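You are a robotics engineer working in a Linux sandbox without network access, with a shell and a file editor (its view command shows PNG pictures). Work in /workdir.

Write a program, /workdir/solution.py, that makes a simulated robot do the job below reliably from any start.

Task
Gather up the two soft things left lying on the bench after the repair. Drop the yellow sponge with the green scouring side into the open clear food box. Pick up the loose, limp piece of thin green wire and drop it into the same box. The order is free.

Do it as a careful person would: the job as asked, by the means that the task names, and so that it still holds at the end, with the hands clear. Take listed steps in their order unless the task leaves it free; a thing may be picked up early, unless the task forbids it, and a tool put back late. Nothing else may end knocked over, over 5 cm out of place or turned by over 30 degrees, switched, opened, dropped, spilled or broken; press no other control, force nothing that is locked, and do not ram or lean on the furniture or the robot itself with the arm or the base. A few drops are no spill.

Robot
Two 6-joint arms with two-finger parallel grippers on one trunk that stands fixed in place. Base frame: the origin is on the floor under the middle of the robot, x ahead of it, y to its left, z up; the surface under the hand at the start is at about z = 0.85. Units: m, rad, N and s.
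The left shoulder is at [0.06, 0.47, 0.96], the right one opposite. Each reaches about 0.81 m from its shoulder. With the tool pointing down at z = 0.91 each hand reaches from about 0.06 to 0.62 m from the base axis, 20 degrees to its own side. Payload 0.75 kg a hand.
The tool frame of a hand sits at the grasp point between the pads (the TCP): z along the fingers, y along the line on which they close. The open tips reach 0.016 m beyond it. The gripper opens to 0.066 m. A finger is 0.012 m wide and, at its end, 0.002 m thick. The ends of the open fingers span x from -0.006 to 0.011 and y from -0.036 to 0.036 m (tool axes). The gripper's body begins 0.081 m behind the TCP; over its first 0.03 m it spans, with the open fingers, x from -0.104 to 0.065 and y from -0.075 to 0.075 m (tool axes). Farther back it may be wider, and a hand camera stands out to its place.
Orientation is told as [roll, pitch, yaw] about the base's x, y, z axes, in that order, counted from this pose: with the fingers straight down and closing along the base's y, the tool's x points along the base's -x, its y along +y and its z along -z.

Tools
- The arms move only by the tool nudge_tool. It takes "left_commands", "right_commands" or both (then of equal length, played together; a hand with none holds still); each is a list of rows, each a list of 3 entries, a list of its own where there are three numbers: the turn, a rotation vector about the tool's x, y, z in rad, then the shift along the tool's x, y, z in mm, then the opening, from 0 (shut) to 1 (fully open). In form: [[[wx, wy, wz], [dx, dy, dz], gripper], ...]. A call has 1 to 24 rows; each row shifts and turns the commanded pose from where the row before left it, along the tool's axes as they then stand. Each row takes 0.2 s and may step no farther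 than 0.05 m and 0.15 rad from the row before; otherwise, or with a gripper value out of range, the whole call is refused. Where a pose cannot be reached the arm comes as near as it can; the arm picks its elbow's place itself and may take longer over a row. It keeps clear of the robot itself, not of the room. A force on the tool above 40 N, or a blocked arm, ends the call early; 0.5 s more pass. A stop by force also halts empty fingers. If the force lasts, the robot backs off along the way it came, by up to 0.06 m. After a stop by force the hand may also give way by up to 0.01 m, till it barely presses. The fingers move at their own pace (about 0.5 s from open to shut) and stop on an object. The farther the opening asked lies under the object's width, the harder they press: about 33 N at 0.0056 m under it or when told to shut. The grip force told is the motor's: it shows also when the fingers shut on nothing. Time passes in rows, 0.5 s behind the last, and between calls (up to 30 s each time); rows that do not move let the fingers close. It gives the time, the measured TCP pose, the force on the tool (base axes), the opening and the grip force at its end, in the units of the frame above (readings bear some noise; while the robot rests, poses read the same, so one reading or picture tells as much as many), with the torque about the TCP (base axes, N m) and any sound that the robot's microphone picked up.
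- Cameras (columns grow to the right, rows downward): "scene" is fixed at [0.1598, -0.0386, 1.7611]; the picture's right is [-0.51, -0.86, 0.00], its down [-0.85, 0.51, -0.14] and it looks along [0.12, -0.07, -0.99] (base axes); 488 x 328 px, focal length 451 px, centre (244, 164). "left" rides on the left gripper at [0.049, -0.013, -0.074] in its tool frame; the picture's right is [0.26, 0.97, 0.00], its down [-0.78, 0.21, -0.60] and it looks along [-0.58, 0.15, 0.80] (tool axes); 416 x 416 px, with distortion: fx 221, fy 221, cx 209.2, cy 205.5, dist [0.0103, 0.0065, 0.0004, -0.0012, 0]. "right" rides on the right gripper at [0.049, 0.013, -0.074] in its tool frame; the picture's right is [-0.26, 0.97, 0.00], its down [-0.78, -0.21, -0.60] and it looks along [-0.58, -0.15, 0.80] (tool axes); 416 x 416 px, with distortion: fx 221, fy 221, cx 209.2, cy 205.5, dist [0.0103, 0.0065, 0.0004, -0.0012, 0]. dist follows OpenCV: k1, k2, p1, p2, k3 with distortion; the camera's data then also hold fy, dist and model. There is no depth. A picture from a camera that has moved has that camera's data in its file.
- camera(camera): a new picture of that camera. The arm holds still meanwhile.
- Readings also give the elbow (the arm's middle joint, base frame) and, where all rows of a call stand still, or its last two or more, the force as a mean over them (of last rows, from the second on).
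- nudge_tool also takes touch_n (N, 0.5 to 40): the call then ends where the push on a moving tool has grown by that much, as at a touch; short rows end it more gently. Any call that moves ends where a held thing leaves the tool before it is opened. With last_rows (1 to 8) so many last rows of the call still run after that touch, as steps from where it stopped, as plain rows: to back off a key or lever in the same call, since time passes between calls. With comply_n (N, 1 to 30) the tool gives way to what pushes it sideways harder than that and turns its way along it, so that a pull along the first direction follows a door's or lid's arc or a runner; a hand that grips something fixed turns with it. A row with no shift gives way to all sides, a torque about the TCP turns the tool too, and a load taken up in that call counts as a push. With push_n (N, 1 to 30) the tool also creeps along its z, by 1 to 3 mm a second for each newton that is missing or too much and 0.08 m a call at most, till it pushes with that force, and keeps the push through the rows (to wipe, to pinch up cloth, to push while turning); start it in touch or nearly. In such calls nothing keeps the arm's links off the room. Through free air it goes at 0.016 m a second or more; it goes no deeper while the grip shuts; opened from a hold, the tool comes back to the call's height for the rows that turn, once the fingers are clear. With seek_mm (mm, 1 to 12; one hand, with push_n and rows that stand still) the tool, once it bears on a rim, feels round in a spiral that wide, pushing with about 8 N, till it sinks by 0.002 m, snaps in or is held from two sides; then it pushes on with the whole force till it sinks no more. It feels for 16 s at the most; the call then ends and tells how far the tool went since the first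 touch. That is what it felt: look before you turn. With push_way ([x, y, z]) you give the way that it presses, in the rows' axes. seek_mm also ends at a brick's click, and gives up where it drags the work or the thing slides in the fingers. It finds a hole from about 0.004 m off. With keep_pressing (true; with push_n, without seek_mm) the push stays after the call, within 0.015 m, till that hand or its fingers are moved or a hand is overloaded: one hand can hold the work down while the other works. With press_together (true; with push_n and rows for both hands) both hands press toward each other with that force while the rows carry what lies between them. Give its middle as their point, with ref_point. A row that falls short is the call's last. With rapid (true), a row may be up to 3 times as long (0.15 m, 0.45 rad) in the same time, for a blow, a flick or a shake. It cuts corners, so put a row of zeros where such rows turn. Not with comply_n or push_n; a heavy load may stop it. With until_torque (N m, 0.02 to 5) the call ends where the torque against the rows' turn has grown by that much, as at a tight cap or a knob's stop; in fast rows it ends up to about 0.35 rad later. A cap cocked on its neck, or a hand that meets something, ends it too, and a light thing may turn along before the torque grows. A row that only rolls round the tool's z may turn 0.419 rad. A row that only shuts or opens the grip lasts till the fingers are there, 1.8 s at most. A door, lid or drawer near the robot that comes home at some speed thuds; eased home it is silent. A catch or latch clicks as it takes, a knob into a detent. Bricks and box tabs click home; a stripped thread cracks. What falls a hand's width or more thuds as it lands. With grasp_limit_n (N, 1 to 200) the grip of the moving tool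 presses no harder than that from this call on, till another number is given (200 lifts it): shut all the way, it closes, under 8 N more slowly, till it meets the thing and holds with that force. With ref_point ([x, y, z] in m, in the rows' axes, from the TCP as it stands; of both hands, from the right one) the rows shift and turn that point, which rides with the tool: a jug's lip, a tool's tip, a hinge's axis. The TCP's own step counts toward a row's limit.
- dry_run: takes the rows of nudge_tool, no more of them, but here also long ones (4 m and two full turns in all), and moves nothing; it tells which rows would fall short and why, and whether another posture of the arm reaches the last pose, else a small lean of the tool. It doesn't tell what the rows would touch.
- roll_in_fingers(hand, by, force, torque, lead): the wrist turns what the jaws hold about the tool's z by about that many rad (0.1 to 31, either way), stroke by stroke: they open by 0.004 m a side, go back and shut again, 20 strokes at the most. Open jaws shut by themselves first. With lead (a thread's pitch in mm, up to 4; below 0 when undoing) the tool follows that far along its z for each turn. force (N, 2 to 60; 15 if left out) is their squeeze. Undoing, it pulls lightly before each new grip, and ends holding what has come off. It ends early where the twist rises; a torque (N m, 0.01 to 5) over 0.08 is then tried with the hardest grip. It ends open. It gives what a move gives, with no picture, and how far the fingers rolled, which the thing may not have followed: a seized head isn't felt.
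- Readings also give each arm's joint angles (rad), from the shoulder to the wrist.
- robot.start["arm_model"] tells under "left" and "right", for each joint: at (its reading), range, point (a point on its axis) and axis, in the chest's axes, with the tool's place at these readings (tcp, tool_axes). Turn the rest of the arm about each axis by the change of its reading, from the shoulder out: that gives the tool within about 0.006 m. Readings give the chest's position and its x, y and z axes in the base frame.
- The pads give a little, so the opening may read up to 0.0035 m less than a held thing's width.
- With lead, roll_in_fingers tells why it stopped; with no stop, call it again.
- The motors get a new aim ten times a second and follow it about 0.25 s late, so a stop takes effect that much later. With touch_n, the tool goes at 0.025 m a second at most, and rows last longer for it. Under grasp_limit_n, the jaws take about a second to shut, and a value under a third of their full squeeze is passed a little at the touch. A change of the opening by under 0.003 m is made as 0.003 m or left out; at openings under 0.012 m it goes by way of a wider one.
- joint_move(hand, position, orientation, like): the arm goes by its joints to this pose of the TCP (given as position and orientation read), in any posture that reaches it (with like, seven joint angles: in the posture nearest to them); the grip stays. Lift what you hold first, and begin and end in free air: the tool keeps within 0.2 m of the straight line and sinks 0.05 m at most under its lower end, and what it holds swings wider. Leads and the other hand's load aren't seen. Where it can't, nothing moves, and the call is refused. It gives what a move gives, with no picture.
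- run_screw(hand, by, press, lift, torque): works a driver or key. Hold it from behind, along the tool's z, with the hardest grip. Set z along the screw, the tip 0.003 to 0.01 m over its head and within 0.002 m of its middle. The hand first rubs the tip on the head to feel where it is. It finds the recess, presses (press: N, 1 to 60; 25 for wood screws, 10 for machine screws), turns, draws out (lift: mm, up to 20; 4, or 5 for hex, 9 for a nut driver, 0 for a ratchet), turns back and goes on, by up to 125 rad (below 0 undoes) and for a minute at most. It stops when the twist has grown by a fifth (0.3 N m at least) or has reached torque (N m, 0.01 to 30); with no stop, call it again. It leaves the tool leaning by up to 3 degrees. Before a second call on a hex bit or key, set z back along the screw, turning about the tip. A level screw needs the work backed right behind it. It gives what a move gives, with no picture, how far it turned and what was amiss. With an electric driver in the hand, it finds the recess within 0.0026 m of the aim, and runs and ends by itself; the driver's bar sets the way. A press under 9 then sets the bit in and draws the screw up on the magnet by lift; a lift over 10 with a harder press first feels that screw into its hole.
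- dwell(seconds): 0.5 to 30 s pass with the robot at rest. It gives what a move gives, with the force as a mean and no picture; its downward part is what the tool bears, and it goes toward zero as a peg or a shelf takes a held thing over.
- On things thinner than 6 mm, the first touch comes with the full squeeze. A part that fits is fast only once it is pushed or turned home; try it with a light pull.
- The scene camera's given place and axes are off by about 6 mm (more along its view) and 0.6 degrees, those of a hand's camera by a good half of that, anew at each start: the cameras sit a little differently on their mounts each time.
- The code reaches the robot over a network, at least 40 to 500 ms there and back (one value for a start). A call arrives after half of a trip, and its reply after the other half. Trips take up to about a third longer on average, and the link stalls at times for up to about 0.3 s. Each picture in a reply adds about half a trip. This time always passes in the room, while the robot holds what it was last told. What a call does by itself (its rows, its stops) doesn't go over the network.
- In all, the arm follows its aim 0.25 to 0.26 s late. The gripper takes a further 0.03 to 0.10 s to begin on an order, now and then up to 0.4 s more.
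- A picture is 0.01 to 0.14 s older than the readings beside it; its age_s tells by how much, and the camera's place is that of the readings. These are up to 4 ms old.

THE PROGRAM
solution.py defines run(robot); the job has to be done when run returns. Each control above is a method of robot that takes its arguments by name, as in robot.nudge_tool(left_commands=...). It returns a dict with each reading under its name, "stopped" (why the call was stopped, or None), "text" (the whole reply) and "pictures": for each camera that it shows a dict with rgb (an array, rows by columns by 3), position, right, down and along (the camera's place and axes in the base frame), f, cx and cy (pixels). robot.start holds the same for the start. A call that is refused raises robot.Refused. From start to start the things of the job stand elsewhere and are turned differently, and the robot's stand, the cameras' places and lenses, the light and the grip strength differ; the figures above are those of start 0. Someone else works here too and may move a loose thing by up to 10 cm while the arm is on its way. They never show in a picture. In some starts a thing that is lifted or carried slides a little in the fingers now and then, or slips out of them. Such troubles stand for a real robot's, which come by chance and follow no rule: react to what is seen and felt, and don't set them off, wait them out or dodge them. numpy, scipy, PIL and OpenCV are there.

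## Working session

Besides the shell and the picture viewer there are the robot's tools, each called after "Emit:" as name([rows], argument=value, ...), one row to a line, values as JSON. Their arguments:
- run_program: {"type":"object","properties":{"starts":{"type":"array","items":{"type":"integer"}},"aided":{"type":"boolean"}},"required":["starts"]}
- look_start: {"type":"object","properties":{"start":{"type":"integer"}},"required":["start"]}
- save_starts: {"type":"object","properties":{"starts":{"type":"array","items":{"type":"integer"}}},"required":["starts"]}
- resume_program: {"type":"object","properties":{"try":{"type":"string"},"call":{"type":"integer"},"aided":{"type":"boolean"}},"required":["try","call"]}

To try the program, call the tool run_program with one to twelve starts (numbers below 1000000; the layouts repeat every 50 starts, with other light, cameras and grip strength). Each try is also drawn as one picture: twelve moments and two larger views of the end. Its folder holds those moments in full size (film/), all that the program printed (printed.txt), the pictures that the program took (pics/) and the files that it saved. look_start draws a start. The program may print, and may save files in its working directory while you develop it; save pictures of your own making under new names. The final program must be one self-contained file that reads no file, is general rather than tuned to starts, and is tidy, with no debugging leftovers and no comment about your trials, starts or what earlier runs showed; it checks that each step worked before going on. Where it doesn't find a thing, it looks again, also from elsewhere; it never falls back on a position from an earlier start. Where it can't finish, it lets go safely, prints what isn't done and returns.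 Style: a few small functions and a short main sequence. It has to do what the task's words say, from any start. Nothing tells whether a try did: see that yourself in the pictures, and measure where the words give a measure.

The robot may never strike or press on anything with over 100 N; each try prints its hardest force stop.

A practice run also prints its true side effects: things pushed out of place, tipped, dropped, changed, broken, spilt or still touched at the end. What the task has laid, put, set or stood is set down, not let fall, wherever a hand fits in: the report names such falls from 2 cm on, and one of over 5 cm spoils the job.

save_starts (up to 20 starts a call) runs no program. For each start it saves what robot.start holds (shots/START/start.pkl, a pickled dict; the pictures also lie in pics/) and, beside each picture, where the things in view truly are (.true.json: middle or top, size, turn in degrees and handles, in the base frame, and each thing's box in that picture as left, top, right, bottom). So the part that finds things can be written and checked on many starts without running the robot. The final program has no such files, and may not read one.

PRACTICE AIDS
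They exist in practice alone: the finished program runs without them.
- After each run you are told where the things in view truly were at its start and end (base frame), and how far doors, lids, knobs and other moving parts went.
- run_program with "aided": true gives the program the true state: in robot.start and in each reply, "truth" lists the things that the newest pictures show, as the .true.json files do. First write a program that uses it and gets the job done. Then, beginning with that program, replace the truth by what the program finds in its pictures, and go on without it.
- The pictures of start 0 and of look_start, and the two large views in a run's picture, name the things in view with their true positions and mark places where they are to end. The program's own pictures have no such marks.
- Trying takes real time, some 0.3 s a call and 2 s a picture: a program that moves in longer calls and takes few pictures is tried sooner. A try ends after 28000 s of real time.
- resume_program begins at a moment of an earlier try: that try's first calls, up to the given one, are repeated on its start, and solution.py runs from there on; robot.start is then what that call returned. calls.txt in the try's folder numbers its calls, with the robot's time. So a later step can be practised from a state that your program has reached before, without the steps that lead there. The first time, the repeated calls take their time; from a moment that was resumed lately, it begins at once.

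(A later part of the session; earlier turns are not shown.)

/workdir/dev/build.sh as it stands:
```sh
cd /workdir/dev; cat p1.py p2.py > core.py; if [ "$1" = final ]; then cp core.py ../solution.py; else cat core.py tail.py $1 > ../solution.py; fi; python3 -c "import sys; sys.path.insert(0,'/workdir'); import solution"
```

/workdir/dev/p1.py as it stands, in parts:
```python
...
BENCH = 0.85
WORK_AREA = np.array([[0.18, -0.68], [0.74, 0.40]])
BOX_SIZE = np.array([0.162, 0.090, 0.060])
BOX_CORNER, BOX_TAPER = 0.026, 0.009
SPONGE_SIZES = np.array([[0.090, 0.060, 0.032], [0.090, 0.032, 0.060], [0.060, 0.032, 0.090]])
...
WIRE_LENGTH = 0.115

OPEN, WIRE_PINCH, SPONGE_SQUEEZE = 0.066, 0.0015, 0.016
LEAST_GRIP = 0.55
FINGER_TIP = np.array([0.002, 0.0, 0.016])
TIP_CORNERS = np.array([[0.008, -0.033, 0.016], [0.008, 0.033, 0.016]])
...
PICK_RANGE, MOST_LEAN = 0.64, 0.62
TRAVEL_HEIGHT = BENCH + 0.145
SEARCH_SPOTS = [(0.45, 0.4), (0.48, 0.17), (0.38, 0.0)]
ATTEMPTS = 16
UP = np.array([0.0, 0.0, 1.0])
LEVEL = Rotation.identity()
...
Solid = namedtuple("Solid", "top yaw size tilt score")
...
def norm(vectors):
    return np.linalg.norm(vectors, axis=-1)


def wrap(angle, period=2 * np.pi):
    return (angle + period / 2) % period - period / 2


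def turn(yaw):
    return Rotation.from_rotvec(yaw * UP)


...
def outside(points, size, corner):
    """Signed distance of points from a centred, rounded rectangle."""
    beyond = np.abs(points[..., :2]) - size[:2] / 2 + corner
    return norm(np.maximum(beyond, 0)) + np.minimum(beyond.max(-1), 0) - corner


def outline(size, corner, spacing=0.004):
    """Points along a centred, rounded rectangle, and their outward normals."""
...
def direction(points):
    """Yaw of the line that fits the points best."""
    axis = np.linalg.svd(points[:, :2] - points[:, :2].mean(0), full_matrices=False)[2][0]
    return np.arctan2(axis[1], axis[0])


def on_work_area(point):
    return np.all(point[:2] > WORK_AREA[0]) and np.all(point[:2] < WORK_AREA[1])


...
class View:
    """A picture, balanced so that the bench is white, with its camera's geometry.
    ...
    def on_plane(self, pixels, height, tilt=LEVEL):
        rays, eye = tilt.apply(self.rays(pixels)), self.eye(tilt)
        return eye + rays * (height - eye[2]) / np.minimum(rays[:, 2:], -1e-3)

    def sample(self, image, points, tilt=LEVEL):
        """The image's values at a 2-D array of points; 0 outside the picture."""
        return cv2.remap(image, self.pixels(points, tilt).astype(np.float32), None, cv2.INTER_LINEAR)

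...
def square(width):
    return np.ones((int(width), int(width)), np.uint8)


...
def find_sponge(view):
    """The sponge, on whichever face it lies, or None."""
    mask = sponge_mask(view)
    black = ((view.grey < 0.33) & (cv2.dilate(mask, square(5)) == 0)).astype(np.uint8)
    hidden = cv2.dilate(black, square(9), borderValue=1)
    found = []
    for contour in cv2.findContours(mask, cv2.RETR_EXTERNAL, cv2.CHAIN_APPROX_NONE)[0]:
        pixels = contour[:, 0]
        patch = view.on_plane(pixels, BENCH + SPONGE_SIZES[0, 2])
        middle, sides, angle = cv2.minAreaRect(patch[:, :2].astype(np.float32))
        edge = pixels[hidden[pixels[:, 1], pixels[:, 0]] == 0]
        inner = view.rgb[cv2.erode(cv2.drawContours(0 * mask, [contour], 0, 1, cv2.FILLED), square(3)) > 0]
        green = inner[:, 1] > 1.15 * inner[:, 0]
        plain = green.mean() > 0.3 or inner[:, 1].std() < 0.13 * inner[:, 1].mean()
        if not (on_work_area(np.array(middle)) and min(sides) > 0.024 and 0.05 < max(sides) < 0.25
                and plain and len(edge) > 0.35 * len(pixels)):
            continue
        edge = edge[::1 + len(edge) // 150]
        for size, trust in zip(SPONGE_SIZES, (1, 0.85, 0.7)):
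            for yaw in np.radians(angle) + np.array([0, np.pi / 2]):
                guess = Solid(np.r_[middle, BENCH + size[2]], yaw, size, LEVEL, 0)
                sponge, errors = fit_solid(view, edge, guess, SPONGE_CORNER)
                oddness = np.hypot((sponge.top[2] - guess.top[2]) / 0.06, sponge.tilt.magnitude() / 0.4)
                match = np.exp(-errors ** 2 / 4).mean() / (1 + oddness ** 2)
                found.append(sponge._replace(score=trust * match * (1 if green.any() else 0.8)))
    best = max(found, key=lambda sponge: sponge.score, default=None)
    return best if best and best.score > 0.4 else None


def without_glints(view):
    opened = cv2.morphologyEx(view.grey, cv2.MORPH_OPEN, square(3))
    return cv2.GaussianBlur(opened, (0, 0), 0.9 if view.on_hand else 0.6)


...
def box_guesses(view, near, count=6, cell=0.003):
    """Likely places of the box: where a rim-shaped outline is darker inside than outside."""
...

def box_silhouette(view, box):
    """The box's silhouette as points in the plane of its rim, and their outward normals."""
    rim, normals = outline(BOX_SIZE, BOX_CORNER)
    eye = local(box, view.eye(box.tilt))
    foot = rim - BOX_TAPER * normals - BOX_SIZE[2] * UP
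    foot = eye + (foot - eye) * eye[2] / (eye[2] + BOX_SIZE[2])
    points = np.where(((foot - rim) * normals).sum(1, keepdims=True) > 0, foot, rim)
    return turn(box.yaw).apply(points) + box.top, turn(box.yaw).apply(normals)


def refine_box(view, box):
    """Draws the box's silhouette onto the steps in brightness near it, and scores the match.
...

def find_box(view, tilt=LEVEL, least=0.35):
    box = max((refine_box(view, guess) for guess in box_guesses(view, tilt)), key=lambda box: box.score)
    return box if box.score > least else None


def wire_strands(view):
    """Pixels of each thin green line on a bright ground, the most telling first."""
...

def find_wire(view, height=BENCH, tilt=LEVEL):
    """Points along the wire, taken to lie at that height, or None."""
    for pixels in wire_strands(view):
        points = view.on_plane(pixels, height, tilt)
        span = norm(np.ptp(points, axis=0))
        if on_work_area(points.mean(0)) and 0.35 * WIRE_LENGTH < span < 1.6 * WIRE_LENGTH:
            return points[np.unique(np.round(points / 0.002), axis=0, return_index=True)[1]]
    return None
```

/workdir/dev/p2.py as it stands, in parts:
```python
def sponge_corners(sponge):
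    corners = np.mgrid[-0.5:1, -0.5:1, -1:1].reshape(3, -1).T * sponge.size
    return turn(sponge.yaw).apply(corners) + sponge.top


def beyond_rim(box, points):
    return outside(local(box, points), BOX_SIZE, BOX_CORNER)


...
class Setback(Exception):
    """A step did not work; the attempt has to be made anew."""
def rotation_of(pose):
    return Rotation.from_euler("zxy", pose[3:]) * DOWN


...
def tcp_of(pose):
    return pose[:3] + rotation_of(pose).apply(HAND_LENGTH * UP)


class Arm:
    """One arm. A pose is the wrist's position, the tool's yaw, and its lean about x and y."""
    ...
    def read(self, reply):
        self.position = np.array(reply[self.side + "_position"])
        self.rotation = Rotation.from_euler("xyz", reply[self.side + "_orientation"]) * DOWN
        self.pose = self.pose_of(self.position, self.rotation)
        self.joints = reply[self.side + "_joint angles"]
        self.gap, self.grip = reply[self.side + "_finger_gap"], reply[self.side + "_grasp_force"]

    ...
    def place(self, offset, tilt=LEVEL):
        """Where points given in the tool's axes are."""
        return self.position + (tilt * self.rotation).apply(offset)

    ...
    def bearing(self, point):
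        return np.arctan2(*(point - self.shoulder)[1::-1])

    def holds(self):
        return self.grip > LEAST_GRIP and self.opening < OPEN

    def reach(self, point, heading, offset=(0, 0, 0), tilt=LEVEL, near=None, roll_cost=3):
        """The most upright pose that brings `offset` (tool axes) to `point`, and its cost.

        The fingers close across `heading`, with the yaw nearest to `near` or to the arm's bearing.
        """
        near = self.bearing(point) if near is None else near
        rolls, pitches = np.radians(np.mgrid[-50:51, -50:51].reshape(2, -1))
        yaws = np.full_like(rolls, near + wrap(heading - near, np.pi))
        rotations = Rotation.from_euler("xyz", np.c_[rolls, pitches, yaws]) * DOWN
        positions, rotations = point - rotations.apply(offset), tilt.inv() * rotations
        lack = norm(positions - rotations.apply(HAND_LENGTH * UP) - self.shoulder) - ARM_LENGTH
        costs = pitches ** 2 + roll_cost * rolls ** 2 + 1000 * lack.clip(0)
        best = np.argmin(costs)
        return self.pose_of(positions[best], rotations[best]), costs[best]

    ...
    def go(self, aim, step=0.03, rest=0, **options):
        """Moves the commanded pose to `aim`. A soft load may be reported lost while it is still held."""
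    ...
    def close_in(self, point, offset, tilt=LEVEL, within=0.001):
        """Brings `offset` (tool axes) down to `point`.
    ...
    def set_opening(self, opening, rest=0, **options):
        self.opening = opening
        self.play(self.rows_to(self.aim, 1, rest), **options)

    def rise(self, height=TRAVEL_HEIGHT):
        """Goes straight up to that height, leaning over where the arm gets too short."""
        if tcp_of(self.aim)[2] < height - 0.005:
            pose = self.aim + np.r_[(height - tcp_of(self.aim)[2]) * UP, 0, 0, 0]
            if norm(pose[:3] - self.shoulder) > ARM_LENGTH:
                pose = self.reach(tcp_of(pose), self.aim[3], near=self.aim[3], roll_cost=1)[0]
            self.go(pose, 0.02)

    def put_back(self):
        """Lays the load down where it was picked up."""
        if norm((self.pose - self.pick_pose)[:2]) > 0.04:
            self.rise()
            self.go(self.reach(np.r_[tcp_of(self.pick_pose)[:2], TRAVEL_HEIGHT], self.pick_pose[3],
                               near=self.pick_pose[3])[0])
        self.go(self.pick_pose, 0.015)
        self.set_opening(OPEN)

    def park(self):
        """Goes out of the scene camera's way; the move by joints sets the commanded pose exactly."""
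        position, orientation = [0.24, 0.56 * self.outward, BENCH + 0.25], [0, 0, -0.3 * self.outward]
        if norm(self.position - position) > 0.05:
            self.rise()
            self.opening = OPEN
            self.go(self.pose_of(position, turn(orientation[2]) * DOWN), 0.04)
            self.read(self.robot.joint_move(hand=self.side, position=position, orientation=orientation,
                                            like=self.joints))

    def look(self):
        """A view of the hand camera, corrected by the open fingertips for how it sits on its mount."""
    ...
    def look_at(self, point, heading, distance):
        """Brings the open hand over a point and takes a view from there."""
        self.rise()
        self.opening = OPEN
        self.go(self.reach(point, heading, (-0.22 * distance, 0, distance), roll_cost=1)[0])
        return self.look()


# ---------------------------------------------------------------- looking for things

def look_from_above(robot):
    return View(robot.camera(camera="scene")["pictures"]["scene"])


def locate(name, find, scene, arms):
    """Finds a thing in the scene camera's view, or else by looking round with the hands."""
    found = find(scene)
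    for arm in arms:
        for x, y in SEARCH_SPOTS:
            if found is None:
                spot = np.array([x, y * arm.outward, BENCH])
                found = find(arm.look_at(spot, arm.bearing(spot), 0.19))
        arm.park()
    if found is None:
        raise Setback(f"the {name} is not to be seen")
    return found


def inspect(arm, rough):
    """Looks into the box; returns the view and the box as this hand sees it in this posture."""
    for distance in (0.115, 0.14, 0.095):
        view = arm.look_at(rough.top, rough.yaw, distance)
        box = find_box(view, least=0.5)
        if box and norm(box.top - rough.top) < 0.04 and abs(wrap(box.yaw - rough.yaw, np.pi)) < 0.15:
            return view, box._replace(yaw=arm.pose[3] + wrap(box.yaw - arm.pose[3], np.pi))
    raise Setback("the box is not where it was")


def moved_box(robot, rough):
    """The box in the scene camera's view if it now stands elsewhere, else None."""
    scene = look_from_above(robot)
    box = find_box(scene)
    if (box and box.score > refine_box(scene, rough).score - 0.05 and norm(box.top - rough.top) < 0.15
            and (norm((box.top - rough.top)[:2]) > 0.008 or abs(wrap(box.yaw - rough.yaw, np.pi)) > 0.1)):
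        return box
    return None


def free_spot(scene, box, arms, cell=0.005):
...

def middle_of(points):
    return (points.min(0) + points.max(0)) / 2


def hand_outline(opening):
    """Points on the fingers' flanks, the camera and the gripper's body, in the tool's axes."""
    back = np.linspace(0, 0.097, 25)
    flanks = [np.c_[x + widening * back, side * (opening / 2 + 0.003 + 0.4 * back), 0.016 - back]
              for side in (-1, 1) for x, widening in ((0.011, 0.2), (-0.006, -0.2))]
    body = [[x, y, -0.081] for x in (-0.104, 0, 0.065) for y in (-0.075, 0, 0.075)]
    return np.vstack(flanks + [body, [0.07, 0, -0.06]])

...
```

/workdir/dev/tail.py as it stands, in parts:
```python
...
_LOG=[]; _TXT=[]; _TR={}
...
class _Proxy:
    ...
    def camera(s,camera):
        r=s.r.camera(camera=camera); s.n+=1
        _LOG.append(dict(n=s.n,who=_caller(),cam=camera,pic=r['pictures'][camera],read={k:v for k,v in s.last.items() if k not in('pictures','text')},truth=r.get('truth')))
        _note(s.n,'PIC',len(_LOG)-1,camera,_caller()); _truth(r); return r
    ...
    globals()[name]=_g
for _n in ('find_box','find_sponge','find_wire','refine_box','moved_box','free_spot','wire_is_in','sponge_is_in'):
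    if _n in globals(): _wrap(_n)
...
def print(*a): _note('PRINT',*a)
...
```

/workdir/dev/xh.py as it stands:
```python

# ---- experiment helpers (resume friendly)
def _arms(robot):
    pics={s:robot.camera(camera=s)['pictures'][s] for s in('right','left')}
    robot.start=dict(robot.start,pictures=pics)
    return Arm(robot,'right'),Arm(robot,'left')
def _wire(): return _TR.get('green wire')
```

View /workdir/view/a.png

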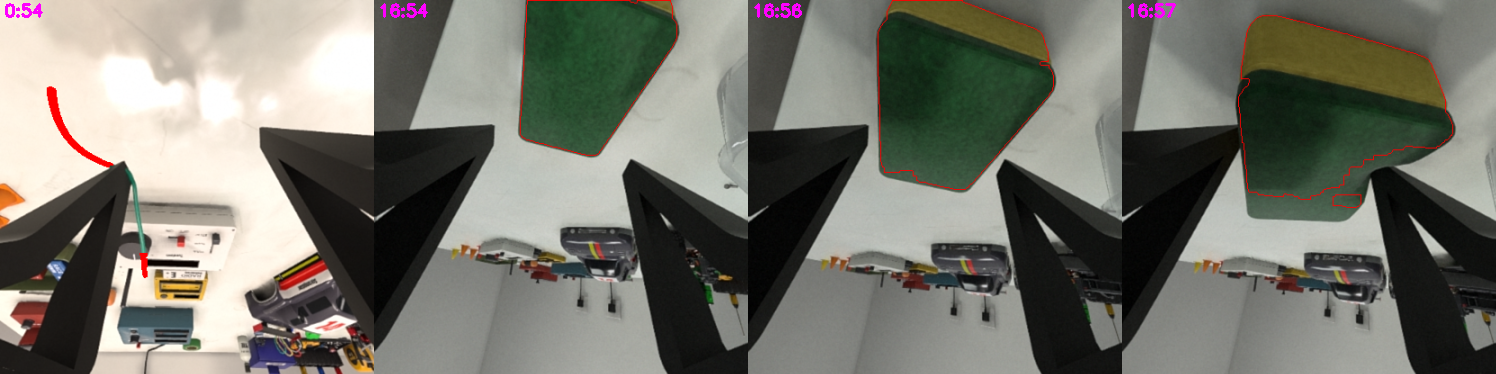

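```bash
cd /workdir/dev; python3 - <<'EOF'
s=open('p1.py').read()
a=s.index('NEW=1'); b=s.index('def box_silhouette')
s=s[:a]+'''def box_guesses(view, area, count=6, cell=0.003):
    """Likely places of the box: where all quarters of its rim are darker inside than outside."""
    half = 33
    xs, ys = (np.arange(low - half * cell, high + half * cell, cell) for low, high in area.T)
    grid = np.stack(np.meshgrid(xs, ys, [BENCH + BOX_SIZE[2]], indexing="ij"), -1)[:, :, 0]
    grey = view.sample(without_glints(view), grid)
    slope = np.array(np.gradient(cv2.GaussianBlur(grey, (0, 0), 0.8)))
    slope *= cv2.erode((grey > 0.55).astype(np.uint8), square(3))
    slope -= [cv2.GaussianBlur(part, (0, 0), 3) for part in slope]
    slope /= np.hypot(*slope) + 0.015
    points, normals = outline(BOX_SIZE, BOX_CORNER, cell)
    quarters = 2 * (points[:, 0] > 0) + (points[:, 1] > 0)
    yaws, scores = np.arange(0, np.pi, np.pi / 36), []
    for yaw in yaws:
        stencils = np.zeros((4, 2, 2 * half + 1, 2 * half + 1), np.float32)
        rows, columns = (half - np.round(turn(yaw).apply(points)[:, :2] / cell).astype(int)).T
        stencils[quarters, :, rows, columns] = turn(yaw).apply(normals)[:, :2]
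        scores.append(np.sqrt(fftconvolve(slope[None], stencils, "valid", axes=(2, 3)).sum(1).clip(0)).sum(0))
    best, yaws = np.max(scores, 0), yaws[np.argmax(scores, 0)]
    peaks = np.argwhere(best == cv2.dilate(best, square(7)))
    peaks = sorted(map(tuple, peaks), key=lambda peak: -best[peak])[:count]
    return [Solid(grid[half:, half:][peak], yaws[peak], BOX_SIZE, LEVEL, 0) for peak in peaks]


'''+s[b:]
s=s.replace('''def find_box(view, tilt=LEVEL, least=0.35):
    box = max((refine_box(view, guess) for guess in box_guesses(view, tilt)), key=lambda box: box.score)
    return box if box.score > least else None
''','''def find_box(view, area=WORK_AREA):
    box = max((refine_box(view, guess) for guess in box_guesses(view, area)), key=lambda box: box.score)
    return box if box.score > 0.47 else None
''')
s=s.replace('''def find_wire(view, height=BENCH, tilt=LEVEL):
    """Points along the wire, taken to lie at that height, or None."""
    for pixels in wire_strands(view):
        points = view.on_plane(pixels, height, tilt)
        span = norm(np.ptp(points, axis=0))
        if on_work_area(points.mean(0)) and 0.35 * WIRE_LENGTH < span < 1.6 * WIRE_LENGTH:
''','''def find_wire(view, area=WORK_AREA):
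    """Points along the wire on the bench, or None."""
    for pixels in wire_strands(view):
        points = view.on_plane(pixels, BENCH)
        span = norm(np.ptp(points, axis=0))
        if lies_in(area, middle_of(points)) and 0.35 * WIRE_LENGTH < span < 1.6 * WIRE_LENGTH:
''')
s=s.replace('''def on_work_area(point):
    return np.all(point[:2] > WORK_AREA[0]) and np.all(point[:2] < WORK_AREA[1])
''','''def middle_of(points):
    return (points.min(0) + points.max(0)) / 2


def area_round(point, reach):
    return point[:2] + [[-reach], [reach]]


def lies_in(area, point):
    return np.all(point[:2] > area[0]) and np.all(point[:2] < area[1])
''')
s=s.replace("on_work_area(np.array(middle))","lies_in(WORK_AREA, np.array(middle))")
s=s.replace('''OPEN, WIRE_PINCH, SPONGE_SQUEEZE = 0.066, 0.0015, 0.016
''','''OPEN, SPONGE_SQUEEZE, CANT = 0.066, 0.020, 0.18
''')
s=s.replace("[[0.18, -0.68], [0.74, 0.40]]","[[0.18, -0.64], [0.72, 0.36]]")
open('p1.py','w').write(s)

s=open('p2.py').read()
s=s.replace('''    def reach(self, point, heading, offset=(0, 0, 0), tilt=LEVEL, near=None, roll_cost=3):''','''    def reach(self, point, heading, offset=(0, 0, 0), tilt=LEVEL, near=None, roll_cost=3, roll=0):''')
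s=s.replace("roll_cost * rolls ** 2","roll_cost * (rolls - roll) ** 2")
a=s.index('    def put_back(self):'); b=s.index('    def park(self):')
s=s[:a]+'''    def return_to_pick(self):
        """Goes back down to where the last load was picked up."""
        if norm((self.pose - self.pick_pose)[:2]) > 0.04:
            self.rise()
            self.go(self.reach(np.r_[tcp_of(self.pick_pose)[:2], TRAVEL_HEIGHT], self.pick_pose[3],
                               near=self.pick_pose[3])[0])
        self.go(self.pick_pose, 0.015)

    def work_on_bench(self, *openings):
        """Feels for the bench, and sets these openings with the fingertips resting on it."""
        self.go(self.aim, rest=8, push_n=3)
        for opening in openings:
            self.set_opening(opening, rest=5, push_n=3)
        self.aim = np.r_[self.pose[:3] - 0.008 * UP, self.aim[3:]]

'''+s[b:]
a=s.index('# ---------------------------------------------------------------- looking for things')
s=s[:a]+'''# ---------------------------------------------------------------- looking for things

def look_from_above(robot):
    return View(robot.camera(camera="scene")["pictures"]["scene"])


def search(name, find, arms):
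    """Looks round the bench with the hands for what the scene camera does not show."""
    for arm in arms:
        for x, y in SEARCH_SPOTS:
            spot = np.array([x, y * arm.outward, BENCH])
            found = find(arm.look_at(spot, arm.bearing(spot), 0.19))
            if found is not None:
                arm.park()
                return found
        arm.park()
    raise Setback(f"the {name} is not to be seen")


def inspect(arm, rough):
    """Looks into the box; returns the view and the box as this hand sees it in this posture."""
    for distance in (0.115, 0.14, 0.095):
        view = arm.look_at(rough.top, rough.yaw, distance)
        box = find_box(view, area_round(rough.top, 0.04))
        if box and abs(wrap(box.yaw - rough.yaw, np.pi)) < 0.15:
            return view, box._replace(yaw=arm.pose[3] + wrap(box.yaw - arm.pose[3], np.pi))
    raise Setback("the box is not where it was")


def wire_at_fingers(arm):
    """Whether the hand camera shows the wire's blue-green at a fingertip."""
    view = arm.look()
    red, green, blue = cv2.split(view.rgb)
    pixels = np.argwhere((green - red > 0.1) & (blue - red > 0.05))[:, None, ::-1]
    tips = arm.place([FINGER_TIP + [x, y, 0] for x in (-0.006, 0, 0.006) for y in (-arm.gap / 2, arm.gap / 2)])
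    return np.sum(norm(pixels - view.pixels(tips)).min(1) < 10) > 10


def free_spot(scene, box, arms, cell=0.005):
    """A place on the bare bench that both arms reach well."""
    grid = np.mgrid[0.15:0.6:cell, -0.3:0.3:cell, BENCH:1:1][..., 0].transpose(1, 2, 0)
    bare = scene.sample(cv2.erode(scene.rgb.min(-1), square(3)), grid) > 0.5
    bare &= beyond_rim(box, grid.reshape(-1, 3)).reshape(bare.shape) > 0.01
    room = cell * cv2.distanceTransform(bare.astype(np.uint8), cv2.DIST_L2, 5)
    costs = np.max([arm.distance(grid) for arm in arms], axis=0) + 5 * (0.07 - room).clip(0)
    return grid[np.unravel_index(np.argmin(costs), costs.shape)]


# ---------------------------------------------------------------- picking up

def see_sponge(view, expected, within=0.015):
    sponge = find_sponge(view)
    if sponge is None or norm((sponge.top - expected.top)[:2]) > within:
        raise Setback("the sponge is not where it was")
    return sponge


def straddle(arm, sponge, box):
    """Lowers the open fingers round the sponge, which all but fills them.

    The hand is canted: the finger farther from the box goes down first and nudges the
    sponge along, so that the other one clears its edge. Then the hand is set straight.
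    """
    yaw = arm.pose[3] + wrap(sponge.yaw - arm.pose[3], np.pi)
    across = turn(yaw).apply([0, 1, 0])
    side = np.copysign(1, across @ (sponge.top - box.top))
    tip = FINGER_TIP + [0, side * OPEN / 2, 0]

    def beside(gap, height):
        return sponge.top + side * (SPONGE_SIZES[0, 1] / 2 + gap) * across + height * UP

    arm.go(arm.reach(beside(0.007, 0.045), yaw, tip, sponge.tilt, yaw, 30, -side * CANT)[0])
    for height in (0.02, -0.007):
        sponge = see_sponge(arm.look(), sponge)
        arm.close_in(beside(0.007, height), tip, sponge.tilt, 0.002)
    for gap, height in ((-0.004, -0.008), (-0.007, -0.022)):
        arm.close_in(beside(gap, height), tip, sponge.tilt, 0.002)
    straight = arm.reach(beside(-0.004, -0.022), yaw, tip, sponge.tilt, yaw, 30)[0]
    arm.go(arm.aim + straight - arm.pose, 0.02)
    return see_sponge(arm.look(), sponge, 0.025)


def pick_sponge(arm, sponge, box):
    """Grips the sponge across its width and lifts it; returns its corners in the tool's axes."""
    sponge = straddle(arm, see_sponge(arm.look_at(sponge.top, sponge.yaw, 0.13), sponge, 0.05), box)
    held = (sponge.tilt * arm.rotation).inv().apply(sponge_corners(sponge) - arm.position)
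    arm.set_opening(sponge.size[1] - SPONGE_SQUEEZE)
    arm.pick_pose = arm.pose
    arm.rise()
    if not arm.holds():
        raise Setback("the fingers missed the sponge")
    return held - [0, held[:, 1].mean(), 0]


def stretch_of(wire, index):
    """The middle and the direction of the stretch of wire round one of its points."""
    around = wire[norm(wire - wire[index]) < 0.01]
    return around.mean(0), direction(around)


def wire_grasp(wire, box):
    """The stretch to pinch: near the wire's middle, and clear of the box."""
    farthest = norm(wire[:, None] - wire).max(1)
    return stretch_of(wire, np.argmin(farthest + 2 * (0.035 - beyond_rim(box, wire)).clip(0)))


def see_wire(view, expected, within=0.015):
    wire = find_wire(view, area_round(expected, 0.08))
    if wire is None or norm(wire - expected).min() > within:
        raise Setback("the wire is not where it was")
    return wire


def pick_wire(arm, wire, box):
    """Pinches the wire and lifts it; returns points in the tool's axes where it may be, flat or hanging."""
    point, heading = wire_grasp(wire, box)
    wire = see_wire(arm.look_at(point, heading, 0.14), point, 0.05)
    point, heading = wire_grasp(wire, box)
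    along, across, _ = turn(-heading).apply(wire - point).T
    arm.opening = 0.016
    arm.go(arm.reach(point + 0.045 * UP, heading, FINGER_TIP, near=arm.pose[3])[0])
    for clearance in (0.014, 0.012):
        wire = see_wire(arm.look(), point)
        point, _ = stretch_of(wire, np.argmin(norm(wire - point)))
        arm.close_in(point + clearance * UP, FINGER_TIP, within=0.002)
    arm.work_on_bench(0)
    shapes = np.r_[np.c_[along, across, 0 * along], np.c_[along, 0 * along, -np.abs(across)]]
    held = FINGER_TIP + (arm.rotation.inv() * turn(heading)).apply(shapes)
    arm.pick_pose = arm.pose
    arm.rise()
    if not wire_at_fingers(arm):
        raise Setback("the fingers missed the wire")
    return held


# ---------------------------------------------------------------- letting go

def hand_outline(opening):
    """Points on the fingers' flanks, the camera and the gripper's body, in the tool's axes."""
    back = np.linspace(0, 0.097, 25)
    flanks = [np.c_[x + widening * back, side * (opening / 2 + 0.003 + 0.4 * back), 0.016 - back]
              for side in (-1, 1) for x, widening in ((0.011, 0.2), (-0.006, -0.2))]
    body = [[x, y, -0.081] for x in (-0.104, 0, 0.065) for y in (-0.075, 0, 0.075)]
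    return np.vstack(flanks + [body, [0.07, 0, -0.06]])


def depth_of(held, rotation):
    """How far the load or the fingers reach down below the load's middle."""
    return -rotation.apply(np.vstack([held, TIP_CORNERS]) - middle_of(held))[:, 2].min()


def carry(arm, held, point, heading, tilt=LEVEL):
    """Brings the load well clear above a point, with its length along `heading`."""
    height = 0.07
    for _ in range(2):
        pose = arm.reach(point + height * UP, heading + direction(held), middle_of(held), tilt, heading)[0]
        height = 0.04 + depth_of(held, rotation_of(pose))
    arm.go(pose, 0.02)
    if not arm.holds():
        raise Setback("the load has slipped out of the fingers")


def set_down(arm, held, spot, heading):
    """Lays the load on the bench."""
    carry(arm, held, spot + 0.06 * UP, arm.bearing(spot) + wrap(heading - arm.bearing(spot), np.pi))
    arm.close_in(spot + depth_of(held, arm.rotation) * UP, middle_of(held), within=0.006)
    arm.set_opening(min(arm.opening + 0.03, OPEN), rest=2)


def drop_in(arm, held, box):
    """Lowers the load into the box as far as the opening hand fits, and lets it go."""
    opening, middle = min(arm.opening + 0.026, OPEN), middle_of(held)
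    hand = (turn(-box.yaw) * box.tilt * arm.rotation).apply(hand_outline(opening) - middle)
    over_rim = outside(hand, BOX_SIZE, BOX_CORNER) > -0.006
    depth = depth_of(held, box.tilt * arm.rotation)
    for height in (depth + 0.01, max(0.002 - hand[over_rim, 2].min(), depth + 0.01 - BOX_SIZE[2])):
        arm.close_in(box.top + height * UP, middle, box.tilt, 0.002)
    arm.set_opening(opening, rest=2)


def empty_hand(arm):
    """Leaves the hand raised and empty; returns whether it was empty already.

    A pinched wire may cling to a fingertip; shutting and opening on the bench strips it off.
    """
    was_empty = not arm.holds()
    if not was_empty:
        arm.return_to_pick()
        arm.set_opening(min(arm.opening + 0.03, OPEN), rest=2)
    for _ in range(5):
        arm.rise()
        if arm.pick_pose is None or not wire_at_fingers(arm):
            arm.pick_pose = None
            break
        was_empty, arm.opening = False, 0.03
        arm.return_to_pick()
        arm.work_on_bench(0, 0.03)
    return was_empty


# ---------------------------------------------------------------- the job

Item = namedtuple("Item", "name find middle pick is_in")
ITEMS = [Item("wire", find_wire, middle_of, pick_wire, wire_is_in),
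         Item("sponge", find_sponge, lambda sponge: sponge.top, pick_sponge, sponge_is_in)]


def drop_cost(arm, box):
    return arm.reach(box.top + 0.06 * UP, box.yaw, FINGER_TIP)[1]


def drops_well(arm, arms, box):
    """Whether this arm is upright enough over the box, or no arm is much better."""
    return drop_cost(arm, box) <= max(MOST_LEAN ** 2, 2 * min(drop_cost(each, box) for each in arms))


def same_place(box, other):
    return norm((box.top - other.top)[:2]) < 0.008 and abs(wrap(box.yaw - other.yaw, np.pi)) < 0.1


def deliver(arm, arms, held, scene, rough, box):
    """Drops the load in the box, following it if it is moved; returns where the scene shows the box.

    If only the other arm gets at the box, the load is laid down within its reach instead.
    """
    unmoved = False
    for _ in range(4):
        if not drops_well(arm, arms, rough):
            spot = free_spot(scene, rough, arms)
            set_down(arm, held, spot, arms[arms[0] is arm].bearing(spot))
            return None
        carry(arm, held, box.top, box.yaw, box.tilt)
        glimpse = refine_box(look_from_above(arm.robot), rough)
        if unmoved or (glimpse.score > 0.22 and same_place(glimpse, rough)):
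            drop_in(arm, held, box)
            return rough
        carry(arm, held, box.top + [0, 0.2 * arm.outward, 0], box.yaw, box.tilt)
        seen = find_box(look_from_above(arm.robot), area_round(rough.top, 0.12))
        if seen is None:
            break
        unmoved = same_place(seen, rough)
        shift, twist = np.r_[(seen.top - rough.top)[:2], 0], wrap(seen.yaw - rough.yaw, np.pi)
        box, rough = box._replace(top=box.top + shift, yaw=box.yaw + twist), seen
    raise Setback("the box is not where it was")


def astray(item, scene, box):
    """The thing, if the scene camera shows it outside the box."""
    thing = item.find(scene)
    return thing if thing is not None and beyond_rim(box, item.middle(thing)) > 0.005 else None


def fetch(item, arms, scene, rough):
    """One attempt at a thing; returns whether it is then seen in the box."""
    thing = astray(item, scene, rough)
    if thing is None:
        arm = min(arms, key=lambda arm: drop_cost(arm, rough))
        if item.is_in(*inspect(arm, rough)):
            return True
        arm.park()
        thing = search(item.name, item.find, arms)
        if beyond_rim(rough, item.middle(thing)) < -0.015:
            raise Setback(f"the {item.name} is in the box, but not well in")
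    spot = item.middle(thing)
    arm = min(arms, key=lambda arm: 100 * max(arm.distance(spot) - PICK_RANGE, 0) + min(drop_cost(arm, rough), 2))
    box = inspect(arm, rough)[1] if drops_well(arm, arms, rough) else rough
    rough = deliver(arm, arms, item.pick(arm, thing, box), scene, rough, box)
    return empty_hand(arm) and rough is not None and item.is_in(*inspect(arm, rough))


def clear_away(arms):
    for arm in arms:
        with suppress(Setback, arm.robot.Refused):
            empty_hand(arm)
        for _ in range(3):
            with suppress(Setback, arm.robot.Refused):
                arm.park()


def run(robot):
    arms = [Arm(robot, "right"), Arm(robot, "left")]
    left_out, tries = list(ITEMS), dict.fromkeys(ITEMS, 0)
    for _ in range(ATTEMPTS):
        try:
            clear_away(arms)
            scene = look_from_above(robot)
            box = find_box(scene) or search("box", find_box, arms)
            left_out = [item for item in ITEMS if item in left_out or astray(item, scene, box) is not None]
            if not left_out:
                break
            item = min(left_out, key=lambda item: tries[item] // 5)
            tries[item] += 1
            if fetch(item, arms, scene, box):
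                left_out.remove(item)
        except (Setback, robot.Refused) as setback:
            print("Starting over:", setback)
    clear_away(arms)
    for item in left_out:
        print(f"Not done: the {item.name} was not seen in the box.")
'''
open('p2.py','w').write(s)
t=open('tail.py').read()
t=t.replace("'moved_box','free_spot',","'wire_at_fingers','free_spot',")
open('tail.py','w').write(t)
EOF
cat > x4.py <<'EOF'
def _run(robot):
    arms=[Arm(robot,'right'),Arm(robot,'left')]; clear_away(arms); rs=np.random.RandomState(3)
    scene=look_from_above(robot); box,sponge=find_box(scene),find_sponge(scene); out=[]; home=np.r_[sponge.top[:2],BENCH]
    mid=free_spot(scene,box,arms); arm=arms[0]
    f=lambda:f"{arm.gap*1000:.0f}/{arm.grip:.1f}"
    for k in range(12):
        g=''
        try:
            p0=np.array(_TR['sponge'][0]); n=len(_LOG)
            held=pick_sponge(arm,sponge,box); e=_LOG[-1]; fit=Solid(*e['out'][-1][1]); pre=Solid(*_LOG[-2]['out'][-1][1]); tr=[t for t in e['truth'] if t['name']=='sponge'][0]
            g=f"{arm.side[0]} pic{len(_LOG)-1} lean{np.degrees(arm.pick_pose[4:]).round().astype(int)} push{norm(np.array(tr['centre'])-p0)*1000:.0f} top{tr['top_z']} og{e['read'][arm.side+'_grasp_force']} s{pre.score:.2f}>{fit.score:.2f} dt{np.degrees((fit.tilt*pre.tilt.inv()).magnitude()):.0f} held{(middle_of(held)*1000).round().astype(int)} {f()} skew{(_TR['sponge'][2]-_TR['sponge'][0][2])*1000:.0f}"
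            if k<7: spot,heading,nxt=home,rs.uniform(0,np.pi),arms[0]
            else: nxt=arms[arms[0] is arm]; spot,heading=mid,nxt.bearing(mid)
            set_down(arm,held,spot,heading); arm.rise()
            if nxt is not arm: arm.park()
            arm=nxt; sponge=Solid(spot+0.032*UP,heading,SPONGE_SIZES[0],LEVEL,1); out.append(g)
        except Setback as e:
            out.append(f'ERR {arm.side[0]} pic{len(_LOG)-1} {g} '+str(e)[:90]); clear_away(arms); sponge=find_sponge(look_from_above(robot))
            if sponge is None: break
    open('res.txt','w').write('\n'.join(out)+'\n')
    clear_away(arms); look_from_above(robot)
EOF
sh build.sh "xh.py x4.py"
```

```text
(no output)
```

Emit:
run_program(starts=[2,16,17], aided=true)

```text
start 2: the program ran to its end; ended at 248 s after 190 calls; force stops 0; side effects: sponge on the floor; sponge was dropped, not set down; picture: runs/026_start2/film.png
truly, at the start (base frame, m): sponge middle [0.357, -0.137, 0.866]; food box middle [0.471, 0.025, 0.88], turned 51.0 degrees; green wire middle [0.563, -0.118, 0.851]
truly, at the end (base frame, m): sponge middle [0.242, -0.134, 0.047]; food box middle [0.471, 0.025, 0.88], turned 51.0 degrees; green wire middle [0.563, -0.118, 0.851]
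truly, parts that move: front left wheel turns from 0 (shut) to 360 (open) degrees: -0 at the start, -0 to -0 on the way, -0 at the end; servo lead turns from 0 (shut) to 50 (open) degrees: -0 at the start, -0 to -0 on the way, -0 at the end; suspension arm turns from 0 (shut) to 7 (open) degrees: -0 at the start, -0 to -0 on the way, -0 at the end; servo lead turns from 0 (shut) to 50 (open) degrees: -0 at the start, -0 to -0 on the way, -0 at the end; servo lead turns from 0 (shut) to 50 (open) degrees: 0 at the start, 0 to 0 on the way, 0 at the end

start 16: the program ran to its end; ended at 34 s after 25 calls; force stops 0; side effects: none; picture: runs/026_start16/film.png
truly, at the start (base frame, m): sponge middle [0.562, -0.335, 0.866]; food box middle [0.518, 0.024, 0.88], turned -172.0 degrees; green wire middle [0.563, -0.218, 0.851]
truly, at the end (base frame, m): sponge middle [0.545, -0.328, 0.883]; food box middle [0.518, 0.024, 0.88], turned -172.0 degrees; green wire middle [0.563, -0.218, 0.851]; throttle slider middle [0.637, -0.592, 0.892], slid to -0.0 (shut 0.0, open 0.04)
truly, parts that move: servo lead turns from 0 (shut) to 50 (open) degrees: -0 at the start, -0 to -0 on the way, -0 at the end; front left wheel turns from 0 (shut) to 360 (open) degrees: -0 at the start, -0 to -0 on the way, -0 at the end; transmitter power switch slides from 0 (shut) to 12 (open) mm: 0 at the start, 0 to 0 on the way, 0 at the end; suspension arm turns from 0 (shut) to 7 (open) degrees: -0 at the start, -0 to -0 on the way, -0 at the end; rear left wheel turns from 0 (shut) to 360 (open) degrees: -0 at the start, -0 to -0 on the way, -0 at the end; steering wheel turns from 0 (shut) to 90 (open) degrees: 45 at the start, 45 to 45 on the way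, 45 at the end; motor fan turns from 0 (shut) to 360 (open) degrees: -0 at the start, -0 to -0 on the way, -0 at the end; suspension arm turns from 0 (shut) to 7 (open) degrees: -0 at the start, -0 to -0 on the way, -0 at the end

start 17: the program ran to its end; ended at 169 s after 125 calls; force stops 0; side effects: none; picture: runs/026_start17/film.png
truly, at the start (base frame, m): sponge middle [0.332, -0.184, 0.866]; food box middle [0.391, 0.098, 0.88], turned -14.0 degrees; green wire middle [0.513, -0.118, 0.851]
truly, at the end (base frame, m): sponge middle [0.314, -0.189, 0.883]; food box middle [0.391, 0.098, 0.88], turned -14.0 degrees; green wire middle [0.513, -0.118, 0.851]; throttle slider middle [0.587, -0.492, 0.892], slid to -0.0 (shut 0.0, open 0.04); transmitter power switch middle [0.595, -0.538, 0.892], slid to 0.0 (shut 0.0, open 0.012); steering wheel middle [0.607, -0.6, 0.894], turned to 45.0 degrees (shut 0.0, open 90.0)
truly, parts that move: throttle slider slides from 0 (shut) to 40 (open) mm: -0 at the start, -0 to -0 on the way, -0 at the end; transmitter power switch slides from 0 (shut) to 12 (open) mm: 0 at the start, 0 to 0 on the way, 0 at the end; steering wheel turns from 0 (shut) to 90 (open) degrees: 45 at the start, 45 to 45 on the way, 45 at the end; front left wheel turns from 0 (shut) to 360 (open) degrees: -0 at the start, -0 to -0 on the way, -0 at the end; servo lead turns from 0 (shut) to 50 (open) degrees: -0 at the start, -0 to -0 on the way, -0 at the end; servo lead turns from 0 (shut) to 50 (open) degrees: 0 at the start, 0 to 0 on the way, 0 at the end; suspension arm turns from 0 (shut) to 7 (open) degrees: -0 at the start, -0 to -0 on the way, -0 at the end; servo lead turns from 0 (shut)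 to 50 (open) degrees: -0 at the start, -0 to -0 on the way, -0 at the end
```

```bash
cd /workdir/runs; for s in 2 16 17; do echo == $s; cat 026_start$s/res.txt; done
```

```text
== 2
r pic4 lean[-1  2] push7 top0.882 og0.1 s0.94>0.84 dt1 held[-3  0  6] 42/6.4 skew18
r pic8 lean[-3  1] push4 top0.882 og0.0 s0.95>0.91 dt1 held[0 0 6] 42/6.3 skew18
r pic12 lean[-2 -1] push8 top0.894 og0.0 s0.96>0.53 dt15 held[2 0 5] 42/4.3 skew35
r pic16 lean[-2  3] push13 top0.893 og0.0 s0.94>0.72 dt14 held[5 0 7] 41/5.4 skew31
ERR r pic17  the sponge is not where it was
ERR r pic24  stopped in row 5 (right hand): the held thing left the tool; the commanded pose is now the
ERR r pic34  the sponge is not where it was
== 16
ERR r pic4  the sponge is not where it was
== 17
r pic4 lean[2 0] push3 top0.882 og0.1 s0.96>0.95 dt1 held[0 0 7] 41/6.5 skew18
r pic8 lean[ 0 -1] push7 top0.895 og0.7 s0.95>0.51 dt16 held[4 0 5] 41/4.6 skew32
ERR r pic9  the sponge is not where it was
r pic19 lean[-1 -1] push2 top0.882 og0.0 s0.95>0.92 dt1 held[2 0 6] 42/6.9 skew18
ERR r pic23  the sponge is not where it was
```

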